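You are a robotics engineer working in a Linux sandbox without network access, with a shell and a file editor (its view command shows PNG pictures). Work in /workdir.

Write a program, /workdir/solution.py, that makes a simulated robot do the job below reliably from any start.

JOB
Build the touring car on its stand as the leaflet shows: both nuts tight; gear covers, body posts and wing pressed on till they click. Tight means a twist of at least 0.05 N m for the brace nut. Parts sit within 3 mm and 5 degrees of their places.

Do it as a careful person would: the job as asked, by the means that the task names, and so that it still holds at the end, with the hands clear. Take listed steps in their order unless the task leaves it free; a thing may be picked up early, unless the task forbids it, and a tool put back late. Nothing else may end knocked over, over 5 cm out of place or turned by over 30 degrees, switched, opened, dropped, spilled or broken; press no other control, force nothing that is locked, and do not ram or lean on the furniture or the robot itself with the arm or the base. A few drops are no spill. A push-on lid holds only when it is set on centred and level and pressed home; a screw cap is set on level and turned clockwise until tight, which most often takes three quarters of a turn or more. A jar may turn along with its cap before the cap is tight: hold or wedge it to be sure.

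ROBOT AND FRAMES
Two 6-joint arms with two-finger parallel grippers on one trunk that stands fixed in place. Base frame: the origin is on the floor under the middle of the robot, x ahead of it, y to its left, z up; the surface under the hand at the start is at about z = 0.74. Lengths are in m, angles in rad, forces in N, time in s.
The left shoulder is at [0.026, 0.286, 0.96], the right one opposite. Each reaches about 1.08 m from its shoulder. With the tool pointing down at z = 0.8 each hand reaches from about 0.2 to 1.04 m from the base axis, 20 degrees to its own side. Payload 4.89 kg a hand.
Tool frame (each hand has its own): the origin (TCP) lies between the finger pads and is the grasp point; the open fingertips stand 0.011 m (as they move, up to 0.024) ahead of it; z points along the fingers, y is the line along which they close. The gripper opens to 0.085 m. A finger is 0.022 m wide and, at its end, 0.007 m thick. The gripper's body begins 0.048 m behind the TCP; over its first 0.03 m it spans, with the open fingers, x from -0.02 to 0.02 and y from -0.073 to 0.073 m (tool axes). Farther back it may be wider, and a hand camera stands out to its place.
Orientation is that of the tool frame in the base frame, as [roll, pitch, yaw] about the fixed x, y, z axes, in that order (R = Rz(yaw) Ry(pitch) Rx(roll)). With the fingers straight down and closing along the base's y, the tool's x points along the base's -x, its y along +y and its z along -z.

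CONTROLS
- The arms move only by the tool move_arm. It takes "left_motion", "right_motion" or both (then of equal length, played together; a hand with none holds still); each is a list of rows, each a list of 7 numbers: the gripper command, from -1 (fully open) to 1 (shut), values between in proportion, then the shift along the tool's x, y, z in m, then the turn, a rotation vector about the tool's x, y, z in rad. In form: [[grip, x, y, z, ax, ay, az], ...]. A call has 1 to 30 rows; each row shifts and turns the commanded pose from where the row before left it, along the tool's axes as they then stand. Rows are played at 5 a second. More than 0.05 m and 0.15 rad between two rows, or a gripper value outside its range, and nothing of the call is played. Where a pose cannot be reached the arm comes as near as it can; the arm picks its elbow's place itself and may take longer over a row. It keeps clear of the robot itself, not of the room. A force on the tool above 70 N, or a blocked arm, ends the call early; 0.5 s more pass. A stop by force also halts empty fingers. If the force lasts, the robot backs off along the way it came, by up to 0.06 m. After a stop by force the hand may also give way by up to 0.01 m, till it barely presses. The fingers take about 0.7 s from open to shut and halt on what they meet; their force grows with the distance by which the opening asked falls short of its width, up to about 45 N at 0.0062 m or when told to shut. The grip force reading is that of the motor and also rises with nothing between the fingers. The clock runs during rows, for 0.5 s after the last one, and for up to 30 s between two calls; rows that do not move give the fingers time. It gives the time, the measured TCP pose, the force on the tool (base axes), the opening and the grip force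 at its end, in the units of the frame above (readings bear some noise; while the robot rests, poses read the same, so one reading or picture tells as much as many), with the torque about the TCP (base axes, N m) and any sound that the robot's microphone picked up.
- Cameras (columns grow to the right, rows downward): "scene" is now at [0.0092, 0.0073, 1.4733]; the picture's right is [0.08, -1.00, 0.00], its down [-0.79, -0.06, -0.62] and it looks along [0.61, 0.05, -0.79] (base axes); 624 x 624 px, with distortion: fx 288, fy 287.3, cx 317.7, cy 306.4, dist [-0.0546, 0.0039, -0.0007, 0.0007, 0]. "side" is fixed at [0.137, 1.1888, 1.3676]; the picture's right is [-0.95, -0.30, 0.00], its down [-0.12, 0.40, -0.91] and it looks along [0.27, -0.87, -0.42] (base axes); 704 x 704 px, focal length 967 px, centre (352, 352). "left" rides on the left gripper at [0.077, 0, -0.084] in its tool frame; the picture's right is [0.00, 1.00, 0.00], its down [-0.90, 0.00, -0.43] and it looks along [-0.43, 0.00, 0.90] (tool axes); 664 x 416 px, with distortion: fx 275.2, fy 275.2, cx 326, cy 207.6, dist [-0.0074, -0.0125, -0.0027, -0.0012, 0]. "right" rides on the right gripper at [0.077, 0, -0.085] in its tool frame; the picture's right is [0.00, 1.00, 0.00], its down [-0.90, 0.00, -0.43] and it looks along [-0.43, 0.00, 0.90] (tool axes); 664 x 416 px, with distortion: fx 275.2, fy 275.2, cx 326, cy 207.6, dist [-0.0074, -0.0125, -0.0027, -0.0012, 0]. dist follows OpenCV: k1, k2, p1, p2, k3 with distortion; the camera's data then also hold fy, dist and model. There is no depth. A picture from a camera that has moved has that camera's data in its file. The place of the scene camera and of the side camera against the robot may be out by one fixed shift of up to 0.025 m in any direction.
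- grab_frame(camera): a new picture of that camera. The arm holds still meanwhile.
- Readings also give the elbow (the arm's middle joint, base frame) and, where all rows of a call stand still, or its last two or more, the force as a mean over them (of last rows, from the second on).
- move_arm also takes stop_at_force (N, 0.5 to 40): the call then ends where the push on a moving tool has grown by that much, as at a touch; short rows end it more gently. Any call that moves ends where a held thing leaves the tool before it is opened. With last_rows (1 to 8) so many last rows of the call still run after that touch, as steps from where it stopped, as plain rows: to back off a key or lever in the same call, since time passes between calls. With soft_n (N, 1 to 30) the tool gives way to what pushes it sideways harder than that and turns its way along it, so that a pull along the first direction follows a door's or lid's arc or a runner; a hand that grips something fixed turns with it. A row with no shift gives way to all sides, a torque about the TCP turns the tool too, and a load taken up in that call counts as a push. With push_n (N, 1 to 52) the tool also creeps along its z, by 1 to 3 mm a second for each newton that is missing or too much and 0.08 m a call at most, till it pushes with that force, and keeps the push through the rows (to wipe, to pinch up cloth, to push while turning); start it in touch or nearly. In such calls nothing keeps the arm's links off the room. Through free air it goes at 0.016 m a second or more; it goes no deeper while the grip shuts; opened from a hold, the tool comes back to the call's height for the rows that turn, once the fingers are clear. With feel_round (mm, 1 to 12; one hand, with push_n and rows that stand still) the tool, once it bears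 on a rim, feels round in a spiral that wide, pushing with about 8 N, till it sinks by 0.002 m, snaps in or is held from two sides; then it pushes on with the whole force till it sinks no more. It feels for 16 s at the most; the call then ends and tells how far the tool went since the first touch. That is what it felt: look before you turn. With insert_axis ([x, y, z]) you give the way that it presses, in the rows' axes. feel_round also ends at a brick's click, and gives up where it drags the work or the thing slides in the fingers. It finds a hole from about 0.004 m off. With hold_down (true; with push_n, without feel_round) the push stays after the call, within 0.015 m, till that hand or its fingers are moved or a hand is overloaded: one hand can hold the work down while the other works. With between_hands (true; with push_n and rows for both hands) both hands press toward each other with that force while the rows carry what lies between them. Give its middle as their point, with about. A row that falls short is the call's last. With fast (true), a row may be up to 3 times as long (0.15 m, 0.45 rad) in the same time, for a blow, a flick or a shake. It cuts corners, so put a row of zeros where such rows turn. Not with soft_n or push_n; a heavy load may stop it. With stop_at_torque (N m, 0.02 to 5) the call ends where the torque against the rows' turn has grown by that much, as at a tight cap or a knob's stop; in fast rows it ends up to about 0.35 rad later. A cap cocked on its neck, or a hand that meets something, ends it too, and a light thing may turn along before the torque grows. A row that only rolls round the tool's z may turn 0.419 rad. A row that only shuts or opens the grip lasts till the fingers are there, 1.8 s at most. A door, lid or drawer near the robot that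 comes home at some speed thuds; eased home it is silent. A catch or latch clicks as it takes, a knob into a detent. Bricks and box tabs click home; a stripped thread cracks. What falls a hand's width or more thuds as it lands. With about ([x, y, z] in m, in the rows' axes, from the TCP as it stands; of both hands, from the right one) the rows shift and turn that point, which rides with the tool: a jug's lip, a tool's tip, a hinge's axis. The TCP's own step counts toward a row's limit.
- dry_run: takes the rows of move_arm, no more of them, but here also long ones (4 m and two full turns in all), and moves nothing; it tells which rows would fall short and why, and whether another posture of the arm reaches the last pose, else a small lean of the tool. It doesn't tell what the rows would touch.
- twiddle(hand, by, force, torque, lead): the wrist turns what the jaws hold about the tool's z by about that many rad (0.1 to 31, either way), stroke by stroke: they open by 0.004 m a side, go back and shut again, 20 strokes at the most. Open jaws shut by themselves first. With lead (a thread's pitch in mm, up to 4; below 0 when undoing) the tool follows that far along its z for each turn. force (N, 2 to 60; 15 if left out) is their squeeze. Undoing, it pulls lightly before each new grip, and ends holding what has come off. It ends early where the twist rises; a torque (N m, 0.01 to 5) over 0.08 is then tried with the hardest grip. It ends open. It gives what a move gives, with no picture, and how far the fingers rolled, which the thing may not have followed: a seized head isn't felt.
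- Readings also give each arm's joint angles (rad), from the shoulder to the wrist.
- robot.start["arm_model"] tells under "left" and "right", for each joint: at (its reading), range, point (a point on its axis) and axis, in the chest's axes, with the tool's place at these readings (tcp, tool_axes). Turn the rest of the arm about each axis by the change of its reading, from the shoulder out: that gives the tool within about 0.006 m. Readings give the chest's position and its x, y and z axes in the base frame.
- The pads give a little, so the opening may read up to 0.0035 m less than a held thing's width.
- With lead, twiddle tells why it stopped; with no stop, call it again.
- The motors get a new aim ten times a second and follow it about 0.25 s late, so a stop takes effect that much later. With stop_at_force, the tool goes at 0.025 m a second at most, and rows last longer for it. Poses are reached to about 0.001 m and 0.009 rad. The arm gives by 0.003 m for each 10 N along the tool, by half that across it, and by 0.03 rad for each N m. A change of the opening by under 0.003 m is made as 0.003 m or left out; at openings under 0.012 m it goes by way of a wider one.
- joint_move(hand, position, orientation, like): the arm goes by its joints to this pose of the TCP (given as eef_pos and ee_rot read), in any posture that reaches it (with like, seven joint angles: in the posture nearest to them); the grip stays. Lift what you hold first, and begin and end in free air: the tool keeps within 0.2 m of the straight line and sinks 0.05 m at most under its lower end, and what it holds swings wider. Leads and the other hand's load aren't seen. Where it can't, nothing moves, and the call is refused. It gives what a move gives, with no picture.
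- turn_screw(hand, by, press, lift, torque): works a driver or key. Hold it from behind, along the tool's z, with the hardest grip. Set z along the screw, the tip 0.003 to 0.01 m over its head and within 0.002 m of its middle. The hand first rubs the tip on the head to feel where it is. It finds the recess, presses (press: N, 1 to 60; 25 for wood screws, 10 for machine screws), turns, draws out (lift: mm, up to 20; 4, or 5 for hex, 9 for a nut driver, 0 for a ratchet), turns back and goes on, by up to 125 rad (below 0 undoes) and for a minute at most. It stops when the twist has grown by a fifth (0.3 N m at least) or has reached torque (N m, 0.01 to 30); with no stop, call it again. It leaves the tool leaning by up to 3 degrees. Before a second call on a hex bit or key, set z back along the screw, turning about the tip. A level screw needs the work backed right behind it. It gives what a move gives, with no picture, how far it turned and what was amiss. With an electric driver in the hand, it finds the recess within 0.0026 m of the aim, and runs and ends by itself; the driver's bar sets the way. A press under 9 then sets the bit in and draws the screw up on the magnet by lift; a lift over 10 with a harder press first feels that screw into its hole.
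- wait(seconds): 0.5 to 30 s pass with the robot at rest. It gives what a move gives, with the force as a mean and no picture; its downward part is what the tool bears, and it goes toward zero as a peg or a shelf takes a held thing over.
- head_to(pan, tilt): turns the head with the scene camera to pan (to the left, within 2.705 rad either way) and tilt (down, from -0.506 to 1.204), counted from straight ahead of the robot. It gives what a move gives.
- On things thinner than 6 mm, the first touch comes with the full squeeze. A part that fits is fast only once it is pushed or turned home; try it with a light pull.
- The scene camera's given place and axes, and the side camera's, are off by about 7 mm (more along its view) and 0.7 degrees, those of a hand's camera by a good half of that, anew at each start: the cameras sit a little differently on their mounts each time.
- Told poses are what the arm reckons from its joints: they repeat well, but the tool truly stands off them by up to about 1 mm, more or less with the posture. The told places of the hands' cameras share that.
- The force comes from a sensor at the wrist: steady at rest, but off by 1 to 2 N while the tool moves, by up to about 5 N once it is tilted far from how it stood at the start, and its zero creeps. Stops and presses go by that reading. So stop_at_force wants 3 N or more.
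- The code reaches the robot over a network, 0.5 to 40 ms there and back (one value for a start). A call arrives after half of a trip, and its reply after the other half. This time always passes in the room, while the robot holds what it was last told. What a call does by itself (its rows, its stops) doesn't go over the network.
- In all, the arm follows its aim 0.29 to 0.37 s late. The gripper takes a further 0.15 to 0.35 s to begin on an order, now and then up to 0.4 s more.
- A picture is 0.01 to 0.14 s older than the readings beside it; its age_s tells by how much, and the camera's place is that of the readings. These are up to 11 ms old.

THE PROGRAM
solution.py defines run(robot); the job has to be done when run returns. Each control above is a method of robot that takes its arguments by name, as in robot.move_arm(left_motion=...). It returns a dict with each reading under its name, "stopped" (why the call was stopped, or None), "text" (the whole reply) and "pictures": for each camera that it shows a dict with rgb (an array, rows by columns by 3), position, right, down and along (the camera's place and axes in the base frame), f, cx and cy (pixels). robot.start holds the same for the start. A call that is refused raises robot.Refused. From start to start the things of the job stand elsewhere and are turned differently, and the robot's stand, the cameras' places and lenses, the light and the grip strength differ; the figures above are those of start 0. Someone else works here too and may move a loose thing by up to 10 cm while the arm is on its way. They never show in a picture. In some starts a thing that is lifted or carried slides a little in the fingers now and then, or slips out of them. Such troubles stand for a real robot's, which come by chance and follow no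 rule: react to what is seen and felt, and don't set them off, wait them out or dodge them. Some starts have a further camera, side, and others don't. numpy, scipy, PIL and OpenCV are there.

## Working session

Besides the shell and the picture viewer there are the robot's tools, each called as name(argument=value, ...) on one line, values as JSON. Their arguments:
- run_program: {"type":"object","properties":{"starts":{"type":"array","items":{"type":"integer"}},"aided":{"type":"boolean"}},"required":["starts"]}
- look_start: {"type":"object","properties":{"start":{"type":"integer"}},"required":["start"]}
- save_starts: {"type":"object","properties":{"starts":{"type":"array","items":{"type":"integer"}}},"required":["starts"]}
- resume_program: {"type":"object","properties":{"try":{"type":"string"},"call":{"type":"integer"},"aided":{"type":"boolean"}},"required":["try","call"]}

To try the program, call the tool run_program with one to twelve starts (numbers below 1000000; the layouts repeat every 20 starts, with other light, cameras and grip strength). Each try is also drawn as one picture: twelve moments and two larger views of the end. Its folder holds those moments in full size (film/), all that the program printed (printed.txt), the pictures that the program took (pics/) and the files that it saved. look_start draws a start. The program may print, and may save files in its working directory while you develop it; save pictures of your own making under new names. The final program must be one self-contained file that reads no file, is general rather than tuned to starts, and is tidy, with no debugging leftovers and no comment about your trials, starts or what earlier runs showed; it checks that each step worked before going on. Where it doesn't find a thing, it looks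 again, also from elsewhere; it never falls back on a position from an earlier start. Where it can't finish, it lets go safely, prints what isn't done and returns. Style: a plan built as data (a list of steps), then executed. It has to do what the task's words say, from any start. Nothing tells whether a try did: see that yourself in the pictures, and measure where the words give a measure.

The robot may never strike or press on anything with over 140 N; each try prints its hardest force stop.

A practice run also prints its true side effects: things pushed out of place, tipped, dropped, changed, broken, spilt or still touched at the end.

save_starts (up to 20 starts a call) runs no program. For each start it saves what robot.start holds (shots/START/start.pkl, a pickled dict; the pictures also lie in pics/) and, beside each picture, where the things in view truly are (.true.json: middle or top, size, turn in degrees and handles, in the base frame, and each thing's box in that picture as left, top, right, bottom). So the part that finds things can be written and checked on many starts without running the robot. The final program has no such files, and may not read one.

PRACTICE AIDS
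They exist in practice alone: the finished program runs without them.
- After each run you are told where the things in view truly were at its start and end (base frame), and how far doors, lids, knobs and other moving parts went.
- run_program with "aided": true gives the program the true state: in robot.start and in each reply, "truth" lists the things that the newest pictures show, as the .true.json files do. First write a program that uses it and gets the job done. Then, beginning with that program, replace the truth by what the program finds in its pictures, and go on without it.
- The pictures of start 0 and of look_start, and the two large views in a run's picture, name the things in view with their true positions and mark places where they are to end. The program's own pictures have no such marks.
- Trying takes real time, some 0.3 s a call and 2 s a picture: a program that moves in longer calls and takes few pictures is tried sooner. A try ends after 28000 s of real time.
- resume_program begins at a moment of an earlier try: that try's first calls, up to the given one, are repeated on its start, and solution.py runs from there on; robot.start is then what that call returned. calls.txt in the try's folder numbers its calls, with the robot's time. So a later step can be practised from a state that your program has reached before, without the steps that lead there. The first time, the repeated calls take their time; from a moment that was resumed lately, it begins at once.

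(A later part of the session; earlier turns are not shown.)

```bash
cd /workdir && wc -l src/*.py && cat src/a_geom.py src/b_shapes.py src/c_kinds.py
```

```text
   252 src/a_geom.py
   136 src/b_shapes.py
    97 src/c_kinds.py
   206 src/c_view.py
   216 src/d_hand.py
   293 src/e_find.py
   241 src/f_grasp.py
   205 src/g_scout.py
   324 src/h_build.py
    62 src/x_debug.py
    42 src/z_plan.py
  2074 total
import collections
import functools
import itertools
import math
from dataclasses import dataclass

import cv2
import numpy as np
from scipy.optimize import least_squares
from scipy.spatial import ConvexHull, KDTree
from scipy.spatial.transform import Rotation

# ---------------------------------------------------------------------------
# Poses are 4 x 4 matrices; lengths are in mm, angles in rad.
# ---------------------------------------------------------------------------

X, Y, Z = np.eye(3)
DEG = math.pi / 180


def unit(v):
    return v / np.linalg.norm(v, axis=-1, keepdims=True)


def cross(a, b):
    return np.array([a[1] * b[2] - a[2] * b[1], a[2] * b[0] - a[0] * b[2], a[0] * b[1] - a[1] * b[0]])


def turn(axis, angle):
    return cv2.Rodrigues(np.asarray(axis, float) * angle)[0]


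def rotvec(rot):
    return Rotation.from_matrix(rot[:3, :3]).as_rotvec()


def pose_of(at=(0, 0, 0), rot=None):
    pose = np.eye(4)
    pose[:3, 3] = at
    if rot is not None:
        pose[:3, :3] = rot
    return pose


def inverse(pose):
    return pose_of(-pose[:3, :3].T @ pose[:3, 3], pose[:3, :3].T)


def moved(pose, points):
    return np.asarray(points, float) @ pose[:3, :3].T + pose[:3, 3]


def shifted(pose, by):
    return pose_of(pose[:3, 3] + by, pose[:3, :3])


def nudged(pose, step):
    """The pose after a shift step[:3] and a turn step[3:], both in its own axes."""
    return pose @ pose_of(step[:3], turn(step[3:], 1.0))


def offset(start, end):
    """The step that nudges start onto end."""
    between = inverse(start) @ end
    return np.r_[between[:3, 3], rotvec(between)]


def heading(pose):
    return math.atan2(pose[1, 0], pose[0, 0])


def angle_between(a, b):
    return math.atan2(math.hypot(*cross(a, b)), np.dot(a, b))


def swing(a, b):
    """The least rotation that takes direction a to direction b."""
    axis = np.cross(a, b)
    if np.linalg.norm(axis) < 1e-9:
        axis = np.cross(a, X if abs(a[0]) < 0.9 else Y)
    return turn(unit(axis), angle_between(a, b))


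# ---------------------------------------------------------------------------
# Shapes: unions of convex solids
# ---------------------------------------------------------------------------

@dataclass
class Solid:
    corners: np.ndarray
    colour: str
    traced: bool = True  # its edges show well in pictures


def box(xs, ys, zs, colour, traced=True):
    return Solid(np.array(list(itertools.product(xs, ys, zs)), float), colour, traced)


def prism(outline, axis, span, colour, traced=True):
    """A convex outline drawn out along axis 0, 1 or 2."""
    return Solid(np.array([np.insert(np.array(p, float), axis, s) for p in outline for s in span]), colour, traced)


def rod(axis, centre, profile, colour, traced=True):
    """A turned solid; profile lists (place along the axis, diameter)."""
    sides = 24 if max(d for _, d in profile) > 9 else 16
    angles = np.arange(sides) * 2 * math.pi / sides
    ring = np.c_[np.cos(angles), np.sin(angles)] / (1 + math.cos(math.pi / sides))
    return Solid(np.vstack([np.insert(ring * d + centre, axis, s, axis=1) for s, d in profile]), colour, traced)


def mirrored(solids, axis):
    flip = 1 - 2 * np.eye(3)[axis]
    return solids + [Solid(s.corners * flip, s.colour, s.traced) for s in solids]


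def squashed(shape, frame, factor):
    """The shape, shrunk by the factor along the y axis of the frame."""
    squash = frame @ np.diag([1, factor, 1, 1]) @ inverse(frame)
    return Shape([Solid(moved(squash, s.corners), s.colour, s.traced) for s in shape.solids])


def within(points, low, high):
    inside = (points > low) & (points < high)
    return points[inside[:, 0] & inside[:, 1] & inside[:, 2]]


def faces_and_edges(corners):
    """The face planes of a convex solid and its edges (two ends, two faces)."""
    hull = ConvexHull(corners)
    same = np.abs(hull.equations[:, None] - hull.equations[None]).max(axis=2) < 1e-6
    first, face = np.unique(same.argmax(axis=1), return_inverse=True)
    edges = [(*corners[np.delete(hull.simplices[i], k)], face[i], face[j])
             for i, around in enumerate(hull.neighbors) for k, j in enumerate(around) if face[i] < face[j]]
    return hull.equations[first], edges


class Shape:
    """Convex solids with sample points along their edges, which are rounded by the fillet; marks are the rims
    of holes in a face."""

    def __init__(self, solids, marks=(), spacing=1.5, fillet=0.45):
        self.solids, self.marks = solids, marks
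        self.corners = np.vstack([s.corners for s in solids])
        ends = np.cumsum([0] + [len(s.corners) for s in solids])
        self.spans = [slice(a, b) for a, b in zip(ends, ends[1:])]
        self.low, self.high = self.corners.min(axis=0), self.corners.max(axis=0)
        self.middle = (self.low + self.high) / 2
        self.radius = np.linalg.norm(self.corners - self.middle, axis=1).max()
        planes, samples, self.first_plane = [], [], []
        for k, solid in enumerate(solids):
            faces, edges = faces_and_edges(solid.corners)
            self.first_plane.append(len(planes))
            for a, b, i, j in edges if solid.traced else ():
                length = np.linalg.norm(b - a)
                count = max(1, round(length / spacing))
                shared = [*(b - a) / length, *faces[i, :3], *faces[j, :3], k, len(planes) + i, len(planes) + j]
                samples += [[*point, *shared] for point in a + np.outer((np.arange(count) + 0.5) / count, b - a)]
            planes += list(faces)
        self.planes = np.array(planes)
        self.faces = np.split(self.planes, self.first_plane[1:])
        self.centres = np.array([s.corners.mean(axis=0) for s in solids])
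        self.radii = np.array([np.linalg.norm(s.corners - c, axis=1).max() for s, c in zip(solids, self.centres)])
        self.bounds = np.array([(s.corners.min(axis=0), s.corners.max(axis=0)) for s in solids])
        samples = np.array(samples).reshape(-1, 15)
        samples = samples[~self._seams(samples)]
        for centre, normal, diameter in marks:
            frame = swing(Z, np.array(normal, float))
            rim = [np.r_[centre + frame @ [math.cos(a), math.sin(a), 0] * diameter / 2,
                         frame @ [-math.sin(a), math.cos(a), 0], normal, np.zeros(3), -1, -1, -1]
                   for a in np.arange(0, 2 * math.pi, spacing / diameter)]
            samples = np.vstack([samples, rim])
        self.points, self.tangents, self.normals_a, self.normals_b = np.split(samples[:, :12], 4, axis=1)
        self.outline = np.vstack([self.corners, self.points])
        self.owner = samples[:, 12].astype(int)  #dbg
        self.plane_ids = samples[:, 13:].astype(int)  #dbg
        cosines = np.einsum('ij,ij->i', self.normals_a, self.normals_b)
        self.rounded = cosines > math.cos(24 * DEG)
        inset = (np.sqrt(2 / (1 + cosines.clip(-0.3))) - 1) * self.normals_b.any(axis=1)
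        self.traces = self.points - fillet * inset[:, None] * unit(self.normals_a + self.normals_b)

    def _seams(self, samples):
        """Which samples lie where one face runs on flush into another of the same colour."""
        points, tangents, first, second = np.split(samples[:, :12], 4, axis=1)
        colours = np.array([s.colour for s in self.solids])
        alike = colours[samples[:, 12].astype(int)][:, None] == colours[None]
        seam = self.distances(points).min(axis=1, initial=1) < -0.05
        for normal, other in ((first, second), (second, first)):
            onward = np.cross(tangents, normal)
            onward *= np.sign(np.einsum('ij,ij->i', onward, other))[:, None]
            under = (self.distances(points + 0.2 * onward - 0.03 * normal) < 0) & alike
            over = self.distances(points + 0.2 * onward + 0.03 * normal) < 0
            seam |= under.any(axis=1) & ~over.any(axis=1)
        return seam

    def distances(self, points):
        """A lower bound of the signed distance from each point to each solid."""
        return np.maximum.reduceat(points @ self.planes[:, :3].T + self.planes[:, 3], self.first_plane, axis=1)

    def nearest(self, points, limit):
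        """The least of these distances, or the limit."""
        points = within(points, self.low - limit, self.high + limit)
        least = limit
        if len(points):
            close = (self.bounds[:, 0] < points.max(axis=0) + limit) & (self.bounds[:, 1] > points.min(axis=0) - limit)
            for k in np.flatnonzero(close.all(axis=1)):
                near = within(points, self.bounds[k, 0] - limit, self.bounds[k, 1] + limit)
                if len(near):
                    least = min(least, (self.faces[k][:, :3] @ near.T + self.faces[k][:, 3:]).max(axis=0).min())
        return least

    def hides(self, eye, points, slack=0.4):
        """Which points lie behind a solid as seen from the eye."""
        rays, to_solids = points - eye, self.centres - eye
        lengths = np.linalg.norm(rays, axis=1)
        cones = np.sqrt(np.maximum(np.sum(to_solids ** 2, axis=1) - self.radii ** 2, 0))
        passing = to_solids @ rays.T >= np.where(cones > 0, cones, -np.inf)[:, None] * lengths
        hidden = np.zeros(len(points), bool)
        for k in np.flatnonzero(passing.any(axis=1)):
            index, planes = np.flatnonzero(passing[k] & ~hidden), self.faces[k]
            slope = planes[:, :3] @ rays[index].T + 1e-12
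            crossing = -(planes[:, :3] @ eye + planes[:, 3] + 0.02)[:, None] / slope
            enter, leave = np.where(slope < 0, crossing, 0).max(axis=0), np.where(slope > 0, crossing, 9).min(axis=0)
            hidden[index] = (enter < leave) & (enter < 1 - slack / lengths[index])
        return hidden

    def edges_seen(self, eye):
        """The indices of the samples that make an edge in a picture taken from the eye."""
        rays = unit(self.points - eye)
        a = np.einsum('ij,ij->i', rays, self.normals_a) < 0
        b = np.einsum('ij,ij->i', rays, self.normals_b) < 0
        lengthwise = np.abs(np.einsum('ij,ij->i', rays, self.tangents)) > 0.95
        index = np.flatnonzero(np.where(self.rounded, a != b, a | b) & ~lengthwise)
        return index[~self.hides(eye, self.points[index])]


def gap(shape, pose, things, limit, enough=0):
    """The least distance, up to the limit, between the shape at that pose and the things (shape, pose).
    An overlap is negative and is measured only until it is deeper than enough."""
    least, to_shape = limit, inverse(pose)
    between = to_shape @ np.array([at for _, at in things])
    middles, halves = np.array([(other.middle, other.high - other.middle) for other, _ in things]).swapaxes(0, 1)[..., None]
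    apart = np.abs((between[:, :3, :3] @ middles)[..., 0] + between[:, :3, 3] - shape.middle)
    spare = apart - (np.abs(between[:, :3, :3]) @ halves)[..., 0] - (shape.high - shape.middle)
    for k in np.flatnonzero(spare.max(axis=1) < limit):
        other = things[k][0]
        least = min(least, shape.nearest(moved(between[k], other.points), max(least, 0)))
        if least >= enough:
            least = min(least, other.nearest(moved(inverse(between[k]), shape.outline), max(least, 0)))
        if least < enough:
            break
    return least
# ---------------------------------------------------------------------------
# The kit. The car's frame lies on the mat under the chassis: x to the rear, z up.
# ---------------------------------------------------------------------------

PLATE = 22.0


def rounded(a, b, corner):
    return [(sx * (a - dx), sy * (b - dy)) for sx in (-1, 1) for sy in (-1, 1) for dx, dy in ((0, corner), (corner, 0))]


def block(a, b, top, colour, chamfer=1.5):
    """A box with a chamfer round its foot."""
    levels = ((chamfer, 0), (0, chamfer), (0, top))
    return Solid(np.array([(sx * (a - c), sy * (b - c), z) for sx in (-1, 1) for sy in (-1, 1) for c, z in levels]), colour)


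def tray(x, y, length, width):
    section = ((0, 0), (0, 4.5), (1.5, 6), (2.4, 6), (2.4, 0))
    wall = lambda centre, half, side: [(centre + side * (half + out), PLATE + up) for out, up in section]
    a, b = length / 2, width / 2
    return ([prism(wall(y, b, side), 0, (x - a - 2.4, x + a + 2.4), 'black') for side in (-1, 1)]
            + [prism(wall(x, a, side), 1, (y - b, y + b), 'black') for side in (-1, 1)])


def chassis_shape():
    plate = [prism(outline, 2, (18.4, PLATE), 'white') for outline in (
        [(sx * x, sy * y) for sx in (-1, 1) for sy in (-1, 1) for x, y in ((70.6, 54), (87.6, 22))],
        [(x, s * 22) for s in (-1, 1) for x in (-130, -87.6)],
        [(x, s * y) for s in (-1, 1) for x, y in ((-130, 22), (-142, 30), (-160, 30))],
        [(x, s * y) for s in (-1, 1) for x, y in ((87.6, 22), (140, 22), (160, 10))])]
    gearbox = mirrored([box((77, 93.5), (12.2, 17), (PLATE, 51.5), 'black'),
                        box((93.5, 106.5), (12.2, 17), (PLATE, 35.5), 'black'),
                        box((106.5, 123), (12.2, 17), (PLATE, 51.5), 'black'),
                        box((77, 80.5), (4.5, 12.2), (PLATE, 51.5), 'black')], 1)
    gearbox += [box((77, 80.5), (-4.5, 4.5), (PLATE, 37), 'black'),
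                box((120, 123), (-12.2, 12.2), (PLATE, 51.5), 'black'),
                rod(2, (131, 0), [(PLATE, 9), (61.5, 9)], 'red'),
                rod(2, (131, 0), [(61.5, 5.5), (74.5, 5.5)], 'white')]
    studs = [solid for x in (-32, 60) for solid in (rod(2, (x, -35), [(PLATE, 9), (40.3, 9)], 'red'),
                                                    rod(2, (x, -35), [(40.3, 4), (53, 4)], 'white'))]
    cradle = [box((x - 2.8, x + 2.8), ys, (PLATE, top), 'red') for x in (16, 44)
              for ys, top in (((9.1, 12.6), 44), ((12.6, 41.6), 27.5), ((41.6, 45.1), 44))]
    cradle += [box(xs, (20.1, 34.1), (PLATE, 33), 'red') for xs in ((4.5, 7.5), (52.5, 55.5))]
    ends = mirrored([rod(2, (-151.5, 16), [(PLATE, 5.6), (40, 5.6)], 'black')], 1)
    ends += [box((146.2, 157.8), (-9, 9), (PLATE, 51), 'black'), box((149.7, 154.3), (-5.7, 5.7), (51, 62), 'black')]
    trays = tray(14, -35, 73.2, 31.2) + tray(-56, -35, 21.2, 27.2) + tray(-55.3, 33, 16.4, 33.2) + tray(-16.5, 33, 31.2, 27.2)
    return Shape(plate + mirrored(gearbox, 0) + studs + cradle + ends + trays, spacing=2)


def fixture_shape():
    """What stands fixed on the mat: the stand with its pegs, and the rests and chocks for loose parts."""
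    def lump(x, y, length, width, top):
        return box((x - length / 2, x + length / 2), (y - width / 2, y + width / 2), (0, top), 'grey')

    stand = [lump(40, 57.5, 12, 4, 21), lump(90, 29, 5, 5, 21)]
    chocks = [lump(x, 70, 5, 18, 3) for x in (225.5, 259)]
    paired = mirrored(stand + chocks, 1) + [lump(90, -130, 6, 28, 8), lump(322, -20, 4, 4, 4)]
    brace_rests = [lump(x, -197, 6, 20, 8) for x in (-197.5, -133)]
    cradle = [lump(x, y, 5, width, top) for x in (114, 142) for y, width, top in ((-213.5, 3.5, 19), (-197.5, 28.5, 3), (-181.5, 3.5, 19))]
    shaft_rests = [lump(x, -198, 6, 13, 20) for x in (208, 339)]
    return Shape(mirrored(paired, 0) + brace_rests + cradle + shaft_rests + [lump(0, 0, 114, 60, 19)], spacing=2)


def holes(places, faces, diameter):
    return [((*place, z), normal, diameter) for place in places for z, normal in zip(faces, (-Z, Z))]


CHASSIS, FIXTURES = chassis_shape(), fixture_shape()
MAT = box((-365, 365), (-246, 94), (-8, 0), 'grey', traced=False)
ROOM = Shape([MAT, box((-900, 1500), (-700, 400), (-60, -8), 'green', traced=False),  # table
              prism([(122, -8), (240, 208), (340, -8)], 0, (-168, 168), 'white'),  # leaflet
              box((-900, 1500), (380, 500), (-8, 900), 'white', traced=False),  # wall
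              box((-400, 400), (200, 380), (480, 900), 'grey', traced=False),  # shelf
              box((545, 1500), (-60, 380), (-8, 70), 'grey', traced=False),  # the next table's things
              box((545, 1500), (120, 380), (70, 250), 'white', traced=False)], spacing=8)

SHAPES = dict(
    battery=Shape([block(36, 15, 19, 'purple')]),
    brace=Shape([prism(rounded(54, 7, 1.5), 2, (0, 4), 'yellow'), box((-18, 18), (-4, 4), (4, 12), 'yellow')],
                holes([(-46, 0), (46, 0)], (0, 4), 5)),
    nut=Shape([rod(2, (0, 0), [(0, 10), (3, 10)], 'brass'), rod(2, (0, 0), [(3, 16), (13, 16)], 'brass')],
              holes([(0, 0)], (0, 13), 4.2), spacing=1),
    control=Shape([box((-15, 15), (-13, 13), (0, 8.5), 'black'), box((-15, 15), (-13, 13), (8.5, 11.5), 'green')]
                  + [box((-15, 15), (y - 0.9, y + 0.9), (11.5, 20), 'green') for y in np.linspace(-11.6, 11.6, 7)]),
    servo=Shape([box((-7.5, 7.5), (-16, 16), (0, 27), 'blue'), rod(2, (0, -10), [(27, 11), (30, 11)], 'black'),
                 prism([(4, -14), (4, -6), (-15, -8), (-15, -12)], 2, (30, 32.5), 'white')]),
    receiver=Shape([block(10, 13, 16, 'white')]),
    motor=Shape([rod(0, (0, 0), [(-22, 28), (-15, 28)], 'black'), rod(0, (0, 0), [(-15, 28), (22, 28)], 'white'),
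                 rod(0, (0, 0), [(22, 3), (26, 3)], 'white'), rod(0, (0, 0), [(26, 17.5), (32, 17.5)], 'brass')]),
    axle=Shape([rod(1, (0, 0), [(-3, 25.5), (3, 25.5)], 'cream')]
               + mirrored([rod(1, (0, 0), [(3, 22), (9.5, 22), (11, 19.5)], 'cream'),
                           rod(1, (0, 0), [(11, 12), (17, 12)], 'white'), rod(1, (0, 0), [(17, 6), (58, 6)], 'white'),
                           rod(1, (0, 0), [(58, 54), (61, 60), (79, 60), (82, 54)], 'black')], 1),
               [((0, s * y, 0), (0, s * out, 0), 46) for s in (-1, 1) for y, out in ((58, -1), (82, 1))]),
    shaft=Shape([rod(0, (0, 0), [(-76, 6), (56, 6)], 'red'), rod(0, (0, 0), [(56, 36.5), (62, 36.5)], 'white'),
                 rod(0, (0, 0), [(62, 6), (76, 6)], 'red')]
                + mirrored([rod(0, (0, 0), [(76, 8), (81, 8)], 'white'),
                            rod(0, (0, 0), [(81, 10.5), (82, 10.5), (86, 6)], 'grey')], 0)),
    cover=Shape([box((-26, 26), (-20, 20), (10, 12.5), 'orange')]
                + mirrored([box((-26, 26), (17.5, 20), (0, 10), 'orange')], 1)
                + mirrored([box((23.5, 26), (-17.5, 17.5), (0, 10), 'orange')], 0)),
    deck=Shape([prism(rounded(140, 11, 3), 2, (0, 3), 'black'), box((-20, 20), (-5, 5), (3, 13), 'green')],
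               holes([(-131, 0), (131, 0)], (0, 3), 6.5), spacing=2),
    post=Shape([rod(2, (0, 0), [(0, 13), (19, 13), (20, 11)], 'white'), rod(2, (0, 0), [(20, 6.4), (32, 5.2)], 'white')],
               [((0, 0, 0), -Z, 7)], spacing=1),
    wing=Shape([box((-5.6, 7), (-9.3, 9.3), (0, 21), 'teal'),
                prism([(-9, 21), (-9, 27.5), (21, 33), (21, 29)], 1, (-48, 48), 'teal')]
               + mirrored([prism([(-10, 18.7), (-10, 29.6), (22.5, 36.8), (22.5, 18.7)], 1, (48, 50), 'teal')], 1)),
    bumper=Shape([prism([(-16.2, 0)] + [(x, s * y) for s in (-1, 1) for x, y in
                                        ((-12.6, 27), (-3, 44), (0, 46), (8.5, 46), (11, 43.5))], 2, (0, 16), 'grey')],
                 holes([(0, -16), (0, 16)], (0, 16), 7)),
)


def tip_reach(opening):
    """How far the fingertips stand ahead of the TCP."""
    return math.sqrt(57.5 ** 2 - (opening / 2 - 5.5) ** 2) - 33


@functools.cache
def gripper_shape(opening):
    """Fingers and palm in the tool's frame."""
    tip, pad = tip_reach(opening), opening / 2
    finger = [box((-11, 11), (pad, pad + 7.5), (tip - 37.5, tip), 'black'),
              prism([(pad + 7.5, tip - 6), (pad + 13, tip - 6), (pad + 32, tip - 43), (pad + 7.5, tip - 43)],
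                    0, (-8, 8), 'black'),
              prism([(pad, tip - 37.5), (pad + 32, tip - 41), (pad + 32, tip - 55), (42, -75), (0, -75), (0, -48)],
                    0, (-20, 20), 'black')]
    return Shape(mirrored(finger, 1), spacing=3)


WRIST_SHAPE = Shape([rod(2, (0, 0), [(-150, 90), (-104, 80), (-70, 76)], 'black'),
                     rod(2, (0, 0), [(-300, 100), (-150, 90)], 'black'),
                     box((-57, 100), (-15, 15), (-121, -84), 'black')], spacing=8)
JOINTS_SHAPE = Shape([rod(0, (0, 0), [(-50, 84), (160, 84)], 'black'), rod(1, (100, 0), [(-45, 84), (190, 84)], 'black')], spacing=8)
@dataclass(eq=False)
class Kind:
    """A sort of part. key is the colour it is noticed by; spin is the axis it is round about, if any;
    twin says that a half turn about its z leaves it the same, plain that its top and bottom look much alike,
    soft that it squashes in a grip."""
    name: str
    key: str
    spin: np.ndarray = None
    twin: bool = False
    plain: bool = False
    soft: bool = False
    count: int = 1

    def __post_init__(self):
        self.shape = SHAPES[self.name]
        hulls = [ConvexHull(s.corners) for s in self.shape.solids]
        keyed = np.array([h.area * (s.colour == self.key) for h, s in zip(hulls, self.shape.solids)])
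        self.key_point = np.average(self.shape.centres, axis=0, weights=keyed)
        self.key_area = keyed.sum() / 4
        self.mass_point = np.average(self.shape.centres, axis=0, weights=[h.volume for h in hulls])
        self.ups = self.resting_ways()

    def resting_ways(self):
        """The directions that can point up while the part lies still, upright first."""
        around = np.array([np.cos(np.arange(24) * 15 * DEG), np.sin(np.arange(24) * 15 * DEG), np.zeros(24)])
        ups = [Z]
        for plane in faces_and_edges(self.shape.corners)[0]:
            foot = self.shape.corners[self.shape.corners @ plane[:3] + plane[3] > -0.3]
            wide = ((foot - self.mass_point) @ swing(Z, plane[:3]) @ around).max(axis=0).min() > 0.4
            if wide and all(self.apart(-plane[:3], up) > 12 * DEG for up in ups):
                ups.append(-plane[:3])
        return ups

    def apart(self, a, b):
        """The angle between two directions of the part, as far as its symmetry tells them apart."""
        if self.spin is not None:
            return abs(angle_between(a, self.spin) - angle_between(b, self.spin))
        return min(angle_between(a, b * flip) for flip in ([1, 1, 1], [-1, -1, 1])[:1 + self.twin])

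    def resting(self, up, yaw, place):
        """The pose in which the part lies with its key point over the place."""
        rot = turn(Z, yaw) @ swing(up, Z)
        x, y, _ = rot @ self.key_point
        return pose_of(place - np.array([x, y, (self.shape.corners @ up).min()]), rot)


KINDS = {kind.name: kind for kind in (
    Kind('axle', 'cream', spin=Y, twin=True, count=2), Kind('deck', 'green', twin=True), Kind('shaft', 'red', spin=X),
    Kind('battery', 'purple', twin=True, plain=True), Kind('wing', 'teal'), Kind('cover', 'orange', twin=True, count=2),
    Kind('brace', 'yellow', twin=True), Kind('servo', 'blue'), Kind('control', 'green', twin=True),
    Kind('motor', 'white', spin=X), Kind('bumper', 'grey', plain=True, soft=True), Kind('nut', 'brass', spin=Z, count=2),
    Kind('receiver', 'white', twin=True, plain=True), Kind('post', 'white', spin=Z, count=2))}


@dataclass(eq=False)
class Part:
    """One part. Its pose is in the base frame while it is loose and in the car's once it is fitted;
    it is None while the part is in a hand or has not been found."""
    kind: Kind
    pose: np.ndarray = None
    fitted: bool = False
    last_seen: np.ndarray = None


class Bench:
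    """What is known of the workplace. The mat's frame is the car's, but stays put when the chassis shifts."""

    def __init__(self, car):
        self.car = car
        self.mat = pose_of(car[:3, 3], turn(Z, heading(car)))
        self.parts = [Part(kind) for kind in KINDS.values() for _ in range(kind.count)]
        self.mishaps = []

    def wariness(self, tool):
        """A cost for tool poses like those at which something went wrong before."""
        steps = [np.abs(offset(pose, tool)) for pose in self.mishaps]
        return 2.5 * sum(step[:3].max() < 15 and step[3:].max() < 12 * DEG for step in steps)

    def things(self, but=None):
        """The shapes on the mat with their poses."""
        return [(CHASSIS, self.car), (FIXTURES, self.mat)] + [
            (part.kind.shape, self.car @ part.pose if part.fitted else part.pose)
            for part in self.parts if part.pose is not None and part is not but]

    def obstacles(self, but=None):
        return [(ROOM, self.mat)] + self.things(but)

    def level(self, points):
        """The height of the mat or the table under the points."""
        low, high = MAT.corners.min(axis=0), MAT.corners.max(axis=0)
        local = moved(inverse(self.mat), points)
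        return self.mat[2, 3] + low[2] * ((local < low + 4) | (local > high - 4))[..., :2].any(axis=-1)

    def holds(self, place):
        """Whether a part of the kit can lie there."""
        x, y, _ = moved(inverse(self.mat), place)
        return abs(x) < 530 and -300 < y < (125 if abs(x) < 175 else 260)
```

```bash
cd /workdir && cat src/d_hand.py src/c_view.py
```

```text
# ---------------------------------------------------------------------------
# The arms
# ---------------------------------------------------------------------------

DOWN = np.diag([-1.0, 1.0, -1.0])
OPEN = 85.0


class Trouble(Exception):
    """A step did not go as planned; tool is the pose that the hand should be wary of from now on, if any."""

    def __init__(self, message, tool=None):
        super().__init__(message)
        self.tool = tool


class Lost(Trouble):
    """Trying the step again would not help."""


@dataclass(eq=False)
class Load:
    """A held part, the grasp that it was taken with, and its pose in the tool's frame then and now."""
    part: Part
    grasp: 'Grasp'
    taken: np.ndarray
    pose: np.ndarray


class Hand:
    """One arm with its gripper and camera. Rows add up on the commanded pose, which is kept in aim."""

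    WRIST, ASIDE, LINK, REACH, ROLL = 242, 134, 100, 800, 2.98

    def __init__(self, robot, side):
        self.robot, self.side = robot, side
        self.sign = 1 if side == 'left' else -1
        start = robot.start
        self.base = (np.array(start['chest position']) + start['arm_model'][side]['point'][0]) * 1000
        self.read(start)
        self.aim = self.pose
        self.asked, self.load = OPEN, None
        self.home = pose_of((420, self.sign * 600, 1080), DOWN)
        self.told_mount = inverse(self.pose) @ told_pose(start['pictures'][side])
        self.mount, self.calibrated = self.told_mount, False
        self.mat_colour = None

    def read(self, reply):
        value = lambda name: np.array(reply[f'{self.side}_{name}'])
        self.pose = pose_of(value('eef_pos') * 1000, Rotation.from_euler('xyz', value('ee_rot')).as_matrix())
        self.opening = float(value('opening')) * 1000
        self.force = value('mean force' if f'{self.side}_mean force' in reply else 'ft_force')
        self.text = reply.get('text', '')

    def joints(self, position, along):
        """The frame of the wrist's joints: x runs back along the last but one, y outward along the one before."""
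        centre = position - self.WRIST * along
        x, y, _ = centre - self.base
        bearing = math.atan2(y, x) + self.sign * math.asin(min(1, self.ASIDE / math.hypot(x, y)))
        leftward = np.array([-math.sin(bearing), math.cos(bearing), 0])
        back = unit(cross(leftward, along))
        return pose_of(centre, np.array([back, self.sign * leftward, self.sign * cross(back, leftward)]).T)

    def wrist(self, position, along):
        """The tool's axes with the last joint at zero."""
        back = self.joints(position, along)[:3, 0]
        return np.array([back, cross(along, back), along]).T

    def posture(self, pose):
        """How far the arm is stretched, the height of its wrist and the angle of its last joint."""
        position, along = pose[:3, 3], pose[:3, 2]
        frame = self.wrist(position, along)
        joint = position - self.WRIST * along + self.LINK * frame[:, 0]
        stretch = math.sqrt(max(0, np.sum(np.square(joint - self.base)) - self.ASIDE ** 2))
        return stretch, joint[2], heading(frame.T @ pose[:3, :3])

    def reaches(self, pose, floor):
        """Whether the arm gets to the pose, with its wrist well above the floor and not far on the other's side."""
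        stretch, height, roll = self.posture(pose)
        return 200 < stretch < self.REACH and height > floor + 122 and abs(roll) < self.ROLL and self.sign * pose[1, 3] > -330

    def strain(self, pose):
        """A cost for poses near the limits of the arm or on the other's side."""
        stretch, _, roll = self.posture(pose)
        return 0.03 * max(0, stretch - self.REACH + 50) + max(0, abs(roll) - 2.2) + 0.005 * max(0, 60 - self.sign * pose[1, 3])

    def drawn_in(self, pose):
        """The pose, brought toward the shoulder as far as is needed to reach it."""
        while self.posture(pose)[0] > self.REACH + 5:
            pose = shifted(pose, 5 * unit(self.base - pose[:3, 3]) * [1, 1, 0])
        return pose

    def line(self, start, goal, step=40):
        """Poses along a straight line; the last joint turns the way that stays within its range."""
        way, tilt = goal[:3, 3] - start[:3, 3], rotvec(swing(start[:3, 2], goal[:3, 2]))
        roll, length = self.posture(start)[2], np.linalg.norm(way)
        spin = self.posture(goal)[2] - roll
        count = max(1, math.ceil(max(length / step, (abs(spin) + np.linalg.norm(tilt)) / 0.13 + length / 60)))
        while True:
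            poses = []
            for t in np.arange(1, count + 1) / count:
                position = start[:3, 3] + t * way
                poses.append(pose_of(position, self.wrist(position, turn(tilt, t) @ start[:3, 2]) @ turn(Z, roll + t * spin)))
            if max(np.linalg.norm(offset(a, b)[3:]) for a, b in itertools.pairwise([start] + poses)) < 0.145:
                return poses
            count += count // 4 + 1

    def rows(self, poses):
        rows = []
        for pose in poses:
            step = offset(self.aim, pose)
            rows.append([1 - 2 * self.asked / OPEN, *(step[:3] / 1000).tolist(), *step[3:].tolist()])
            self.aim = pose
        return rows

    def move(self, poses, **options):
        """One call of the arm; notices when the load is lost."""
        before = self.aim
        try:
            reply = self.robot.move_arm(**{f'{self.side}_motion': self.rows(poses)}, **options)
        except self.robot.Refused as refusal:
            self.aim = before
            raise Trouble(f'the {self.side} arm refused: {refusal}', poses[-1])
        self.read(reply)
        if (reply['stopped'] and options.get('stop_at_force') != 3 and 'feel_round' not in options) or 'heard' in self.text: note('   ', self.side, heard(reply), self.force)  #dbg
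        if reply['stopped']:
            self.aim = self.pose
        if self.load and (self.opening < self.asked + 1 or 'left the tool' in self.text):
            part, self.load = self.load.part, None
            part.last_seen = self.pose[:3, 3]
            raise Trouble(f'the {part.kind.name} slipped out of the fingers')
        return reply

    def play(self, poses, **options):
        """Runs through the poses; tells whether the arm was stopped on the way."""
        for first in range(0, len(poses), 30):
            reply = self.move(poses[first:first + 30], **options)
            error = offset(self.aim, self.pose)
            if reply['stopped']:
                return True
            if np.linalg.norm(error[:3]) < 1.2:
                self.aim = nudged(self.aim, 0.2 * error)
        return False

    def follow(self, poses, tolerance=5):
        """Moves through free air and comes to rest at the last pose, making up for the error that rows gather."""
        goal = poses[-1]
        for tries_left in (2, 1, 0):
            if self.play(poses + [goal]):
                break
            miss = np.linalg.norm(self.pose[:3, 3] - goal[:3, 3])
            if miss > 6: note('    short by', self.pose[:3, 3] - goal[:3, 3], self.posture(goal))  #dbg
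            if miss < (2 if tries_left else tolerance):
                return
            self.aim = self.pose if miss < 15 else self.aim
            poses = self.line(self.aim, goal) + [goal]
        self.aim = self.pose
        raise Trouble(f'the {self.side} arm did not get where it was sent')

    def go(self, goal):
        self.follow(self.line(self.aim, goal))

    def creep(self, goal, force, step=5, still=0):
        """Moves slowly to the goal and rests for so many rows; tells whether the push grew by that force on the way."""
        return self.play(self.line(self.aim, goal, step) + [goal] * still, stop_at_force=force)

    def corrected(self, goal):
        """The aim that brings the tool nearest to the goal; the arm goes in steps of 1 mm and half a degree."""
        shift, spin = goal[:3, 3] - self.pose[:3, 3], rotvec(goal @ inverse(self.pose)) / (0.5 * DEG)
        return pose_of(self.aim[:3, 3] + np.rint(shift), turn(np.rint(spin), 0.5 * DEG) @ self.aim[:3, :3])

    def settle(self, goal):
        if np.abs(offset(self.aim, aim := self.corrected(goal))).max() > 1e-6:
            self.creep(aim, 8)

    def feel(self, reach, push):
        """Feels round for the hole while pushing down, then stops pushing."""
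        before = self.pose  #dbg
        self.move([self.aim] * 5, feel_round=reach, push_n=push, insert_axis=(-self.aim[2, :3]).tolist())
        note('    feel', reach, push, self.pose[:3, 3] - before[:3, 3], self.force, [l.split(':')[-1][:50] for l in self.text.split('\n') if 'first touch' in l or 'stopped' in l])  #dbg
        self.aim = self.pose

    def grip(self, opening):
        self.asked = min(max(opening, 0), OPEN)
        self.play([self.aim] * 3)

    def twiddle(self, by, torque):
        """Screws the held nut down; gives how far the fingers rolled and whether the twist rose to the torque."""
        reply = self.robot.twiddle(hand=self.side, by=by, force=15, torque=torque, lead=0.7)
        self.read(reply)
        self.aim, self.asked = self.pose, self.opening
        return abs(reply['fingers rolled']), 'torque' in (reply['stopped'] or '')

    def look(self):
        return View(self.robot.grab_frame(camera=self.side)['pictures'][self.side], self)

    def arm(self, pose):
        """The shapes behind the fingers with the tool at that pose."""
        return [(WRIST_SHAPE, pose), (JOINTS_SHAPE, self.joints(pose[:3, 3], pose[:3, 2]))]

    def held(self, pose):
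        return [(self.load.part.kind.shape, pose @ self.load.pose)] if self.load else []

    def body(self, pose):
        return self.arm(pose) + [(gripper_shape(round(self.asked)), pose)] + self.held(pose)

    def view_pose(self, target, bearing, slant, distance):
        """The tool pose that has the target in the clear part of the picture, seen from the given distance
        along a ray that is slanted from straight down toward the bearing."""
        ray = turn(Z, bearing) @ turn(Y, -slant) @ np.c_[Y, X, -Z]
        return pose_of(target - distance * ray[:, 2], ray @ turn(X, -15 * DEG)) @ inverse(self.mount)

    def leaned(self, pose, pivot):
        """The pose, then the same leaned ever farther about the pivot, the way that lengthens the reach."""
        axis = unit(np.cross(pivot - self.base, Z))
        return [pose_of(pivot, turn(axis, lean * DEG)) @ shifted(pose, -pivot) for lean in range(0, 45, 6)]
# ---------------------------------------------------------------------------
# Pictures, and fitting a shape to the edges in them
# ---------------------------------------------------------------------------

def told_pose(picture):
    u, _, vt = np.linalg.svd(np.array([picture['right'], picture['down'], picture['along']]).T)
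    return pose_of(np.array(picture['position']) * 1000, u @ vt)


# Each colour's palest and deepest tint against the mat's (log red/green, log blue/green), how far a pixel may
# stray to the side of these, and the range of its log brightness.
COLOURS = dict(
    purple=((0.08, 0.17), (0.66, 1.24), 0.12, (-1.6, 0.7)),
    yellow=((0.13, -0.48), (0.36, -2.4), 0.12, (-1.3, 0.9)),
    brass=((0.08, -0.28), (0.37, -1.35), 0.125, (-1.6, 0.7)),
    orange=((0.62, -0.08), (0.82, -1.9), 0.25, (-1.6, 0.9)),
    cream=((0.044, -0.066), (0.15, -0.23), 0.045, (-0.7, 0.7)),
    red=((0.36, 0.07), (2.7, 0.48), 0.2, (-1.8, 0.8)),
    green=((-0.33, -0.27), (-3.5, -2.6), 0.33, (-2.1, 0.7)),
    teal=((-0.36, 0.01), (-2.0, 0.04), 0.16, (-1.5, 0.7)),
    blue=((-0.1, 0.22), (-0.8, 1.24), 0.22, (-1.6, 0.7)),
    white=((0.014, 0.029), (0.075, 0.163), 0.04, (-0.7, 2.0)),
    grey=((0.007, 0.028), (0.048, 0.192), 0.055, (-1.5, -0.02)),
    black=((0.0, 0.0), (0.075, 0.3), 0.12, (-9.0, -0.45)),
)


def ramp(values, middle, width):
    return (0.5 + (values - middle) / width).clip(0, 1)


class View:
    """A picture of a hand's camera; clear marks the pixels that the fingers leave free."""

    def __init__(self, picture, hand):
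        self.hand, self.rgb = hand, np.asarray(picture['rgb'], np.uint8)
        self.focal = np.array([picture['f'], picture.get('fy', picture['f'])])
        self.centre = np.array([picture['cx'], picture['cy']])
        self.dist = np.array(picture.get('dist', np.zeros(5)), float)
        self.tool = told_pose(picture) @ inverse(hand.told_mount)
        self.size = np.array(self.rgb.shape[1::-1])
        fingers = np.zeros(self.rgb.shape[:2], np.uint8)
        for solid in gripper_shape(round(np.clip(hand.opening, 0, OPEN))).solids:
            fill(fingers, self.project(moved(inverse(hand.mount), solid.corners)), 1)
        margin = 5 if hand.calibrated else 41
        self.clear = cv2.dilate(fingers, np.ones((margin, margin), np.uint8)) == 0
        self.tints, self.maps = None, {}

    @property
    def pose(self):
        return self.tool @ self.hand.mount

    def project(self, points):
        """Pixels of points given in the camera's frame; far outside the picture for those it can't see."""
        flat = (points[:, :2] / np.maximum(points[:, 2:], 1e-3)).clip(-9, 9)
        k1, k2, p1, p2, _ = self.dist
        r2 = np.minimum(np.square(flat).sum(axis=1, keepdims=True), 2.8)
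        skew = np.array([p2, p1])
        return (flat * (1 + r2 * (k1 + k2 * r2) + 2 * flat @ skew[:, None]) + r2 * skew) * self.focal + self.centre

    def pixels(self, points):
        return self.project(moved(inverse(self.pose), points))

    def shows(self, pixels, margin=3):
        inside = ((pixels >= margin) & (pixels < self.size - 1 - margin)).all(axis=1)
        column, row = np.rint(pixels[inside]).astype(int).T
        inside[inside] = self.clear[row, column]
        return inside

    def colour(self, name):
        """How much each pixel looks like that colour (0 to 255)."""
        if self.tints is None:
            logs = np.log(cv2.GaussianBlur(self.rgb.astype(np.float32), (0, 0), 0.7) / self.hand.mat_colour + 0.05)
            tints = np.stack([logs[..., 0] - logs[..., 1], logs[..., 2] - logs[..., 1], logs.max(axis=2)])
            mat = tints[:, (np.hypot(tints[0], tints[1]) < 0.025) & (tints[2] > -0.6)]
            if mat.shape[1] > 8000:
                tints -= (np.median(mat, axis=1) - [0, 0, 0.05])[:, None, None]
            self.tints = tints.astype(np.float16)
        if name not in self.maps:
            pale, deep, stray, (darkest, brightest) = COLOURS[name]
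            red, blue, light = self.tints.astype(np.float32) - np.float32([*pale, 0])[:, None, None]
            a, b = unit(np.subtract(deep, pale)).tolist()
            along, aside = red * a + blue * b, np.abs(red * b - blue * a)
            likeness = (ramp(along, 0, 0.5 * stray) * ramp(-along, -math.dist(pale, deep), stray)
                        * ramp(-aside, -stray, 0.8 * stray) * ramp(light, darkest, 0.3) * ramp(-light, -brightest, 0.3))
            self.maps[name] = (255 * likeness).astype(np.uint8)
        return self.maps[name]

    def edges(self):
        """For eight directions, how clearly an edge runs that way near each pixel, against its surroundings."""
        smooth = cv2.GaussianBlur(self.rgb.astype(np.float32), (0, 0), 0.6)
        right, down = (cv2.Scharr(smooth, -1, *order, scale=1 / 32) for order in ((1, 0), (0, 1)))
        products = [(a * b).sum(axis=2) for a, b in ((down, down), (right, down), (right, right))]
        maps = []
        for angle in np.arange(8) * math.pi / 8:
            c, s = math.cos(angle), math.sin(angle)
            across = products[0] * c * c - products[1] * 2 * c * s + products[2] * s * s
            square = np.maximum(across - 4 * (products[0] + products[2] - across), 0)
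            normal = cv2.line(np.zeros((3, 3), np.uint8), *[(1 - k * round(s), 1 + k * round(c)) for k in (-1, 1)], 1)
            crest = square / (square + 64) * (across >= cv2.dilate(across, normal))
            near = np.minimum(cv2.GaussianBlur(crest, (0, 0), 1.3) * 3.3, 1)
            maps.append(((near - 0.7 * cv2.blur(near, (15, 15)) - 0.1) * self.clear).astype(np.float16))
        return np.pad(maps, ((0, 0), (1, 1), (1, 1)))

    def ground_point(self, pixel, height):
        """Where the ray through the pixel meets the level plane at that height."""
        matrix = np.array([[self.focal[0], 0, self.centre[0]], [0, self.focal[1], self.centre[1]], [0, 0, 1]])
        flat = cv2.undistortPoints(np.array([[pixel]], float), matrix, self.dist)[0, 0]
        ray, eye = self.pose[:3, :3] @ [*flat, 1], self.pose[:3, 3]
        return eye + ray * (height - eye[2]) / min(ray[2], -1e-3)


def fill(canvas, pixels, value):
    cv2.fillConvexPoly(canvas, cv2.convexHull((pixels * 16).astype(np.int32)), value, cv2.LINE_8, 4)


def find_edges(image, pixels, normals, reach):
    """For each pixel the signed way along its normal to the likeliest edge, and that edge's strength."""
    step = 0.5 if reach < 5 else 1.0
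    ways = np.arange(-reach - 1 - step, reach + 1 + step + 0.01, step)
    spots = pixels[:, None] + ways[None, :, None] * normals[:, None]
    along = normals[:, None, ::-1] * [1, -1]
    profile = sum(cv2.remap(image, (spots + s * along).astype(np.float32), None, cv2.INTER_CUBIC,
                            borderMode=cv2.BORDER_REPLICATE).astype(np.float32) for s in (-1, 0, 1)) / 3
    slope = np.linalg.norm(profile[:, 2:] - profile[:, :-2], axis=2) / (2 * step)
    left, middle, right = slope[:, :-2], slope[:, 1:-1], slope[:, 2:]
    ways = ways[2:-2]
    merit = np.where((middle >= left) & (middle > right), middle * np.exp(-(ways / reach) ** 2), 0)
    rows, best = np.arange(len(pixels)), merit.argmax(axis=1)
    left, middle, right = left[rows, best], middle[rows, best], right[rows, best]
    fine = (0.5 * (right - left) / np.maximum(2 * middle - left - right, 1e-6)).clip(-0.5, 0.5)
    return ways[best] + fine * step, np.where(merit[rows, best] > 0, middle, 0)


def edges_in_view(shape, pose, view, others):
    """The shape's edge samples that the view shows, given other shapes at their poses."""
    eye = view.pose[:3, 3]
    index = shape.edges_seen(moved(inverse(pose), eye))
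    index = index[view.shows(view.pixels(moved(pose, shape.points[index])))]
    for other, at in others:
        to_other = inverse(at)
        index = index[~other.hides(moved(to_other, eye), moved(to_other @ pose, shape.points[index]))]
    return index


def edge_rows(shape, pose, view, index, reach):
    """Linear equations for a step of the pose that brings these edge samples onto the picture's edges."""
    local = inverse(view.pose) @ pose
    points = moved(local, shape.traces[index])
    pixels = view.project(points)
    rates = np.stack([view.project(points + 0.01 * axis) - pixels for axis in local[:3, :3].T], axis=2) * 100
    normals = unit(np.einsum('ijk,ik->ij', rates, shape.tangents[index]))[:, ::-1] * [1, -1]
    pull = np.einsum('ij,ijk->ik', normals, rates)
    return np.c_[pull, np.cross(shape.points[index], pull)], *find_edges(view.rgb, pixels, normals, reach)


def fit(shape, pose, views, spread, others=(), axes=np.eye(3), reaches=(4, 3, 2, 1.5, 1.5)):
    """The pose that matches the pictures' edges, and how well each edge sample agrees (0 to 1).
    spread says how far the shape's middle may shift along the axes and turn about them."""
    to_axes = axes.T @ pose[:3, :3]
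    stiffness = np.block([[to_axes, to_axes @ np.cross(np.eye(3), shape.middle).T], [np.zeros((3, 3)), to_axes]])
    stiffness /= np.array(spread)[:, None]
    start, prior = pose, stiffness.T @ stiffness
    for turn_number, reach in enumerate(reaches):
        if turn_number % 2 == 0:
            seen = [(view, edges_in_view(shape, pose, view, others)) for view in views]
        found = [edge_rows(shape, pose, view, index, reach) for view, index in seen if len(index)]
        if not found:
            return start, np.zeros(1)
        rows, ways, strength = map(np.concatenate, zip(*found))
        step = np.zeros(6)
        for scale in (0.8, 0.5, 0.35, 0.3):
            miss = (ways - rows @ step) / max(scale * reach, 0.7)
            weight = strength ** 2 / (strength ** 2 + 64) / (1 + miss ** 2) ** 2
            step = np.linalg.solve(rows.T @ (rows * weight[:, None]) + prior,
                                   rows.T @ (weight * ways) + prior @ offset(pose, start))
        pose = nudged(pose, step)
    return pose, weight


def grid(*spans):
    """The points of a grid about zero; each span is a half length and a step."""
    return np.array(list(itertools.product(*[np.linspace(-half, half, 2 * round(half / step) + 1) for half, step in spans])))


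def sweep(shape, poses, shifts, views, others, count):
    """Of all these poses under all these shifts, so many that match the views' edges best, no two of them alike."""
    found = []
    for pose in poses:
        scores = np.zeros(len(shifts))
        for view in views:
            eye, index = inverse(view.pose), edges_in_view(shape, pose, view, others)
            stride = len(index) // 160 + 1
            points = moved(eye @ pose, shape.traces[index[::stride]])
            runs = view.project(points + shape.tangents[index[::stride]] @ (eye @ pose)[:3, :3].T) - view.project(points)
            ways = np.rint(np.arctan2(runs[:, 1], runs[:, 0]) * 8 / math.pi).astype(int) % 8
            pixels = view.project((points + (shifts @ eye[:3, :3].T)[:, None]).reshape(-1, 3))
            column, row = np.rint(pixels + 1).clip(0, view.size + 1).astype(int).T.reshape(2, len(shifts), -1)
            scores += view.edges[ways, row, column].sum(axis=1, dtype=float) * stride
        found += [(scores[k], shifted(pose, shifts[k])) for k in np.argsort(-scores)[:30]]
    best, corners = [], shape.corners[::len(shape.corners) // 12 + 1]
    for _, pose in sorted(found, key=lambda pair: -pair[0]):
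        if len(best) < count and all(np.abs(moved(pose, corners) - moved(other, corners)).max() > 2.5 for other in best):
            best.append(pose)
    return best
```

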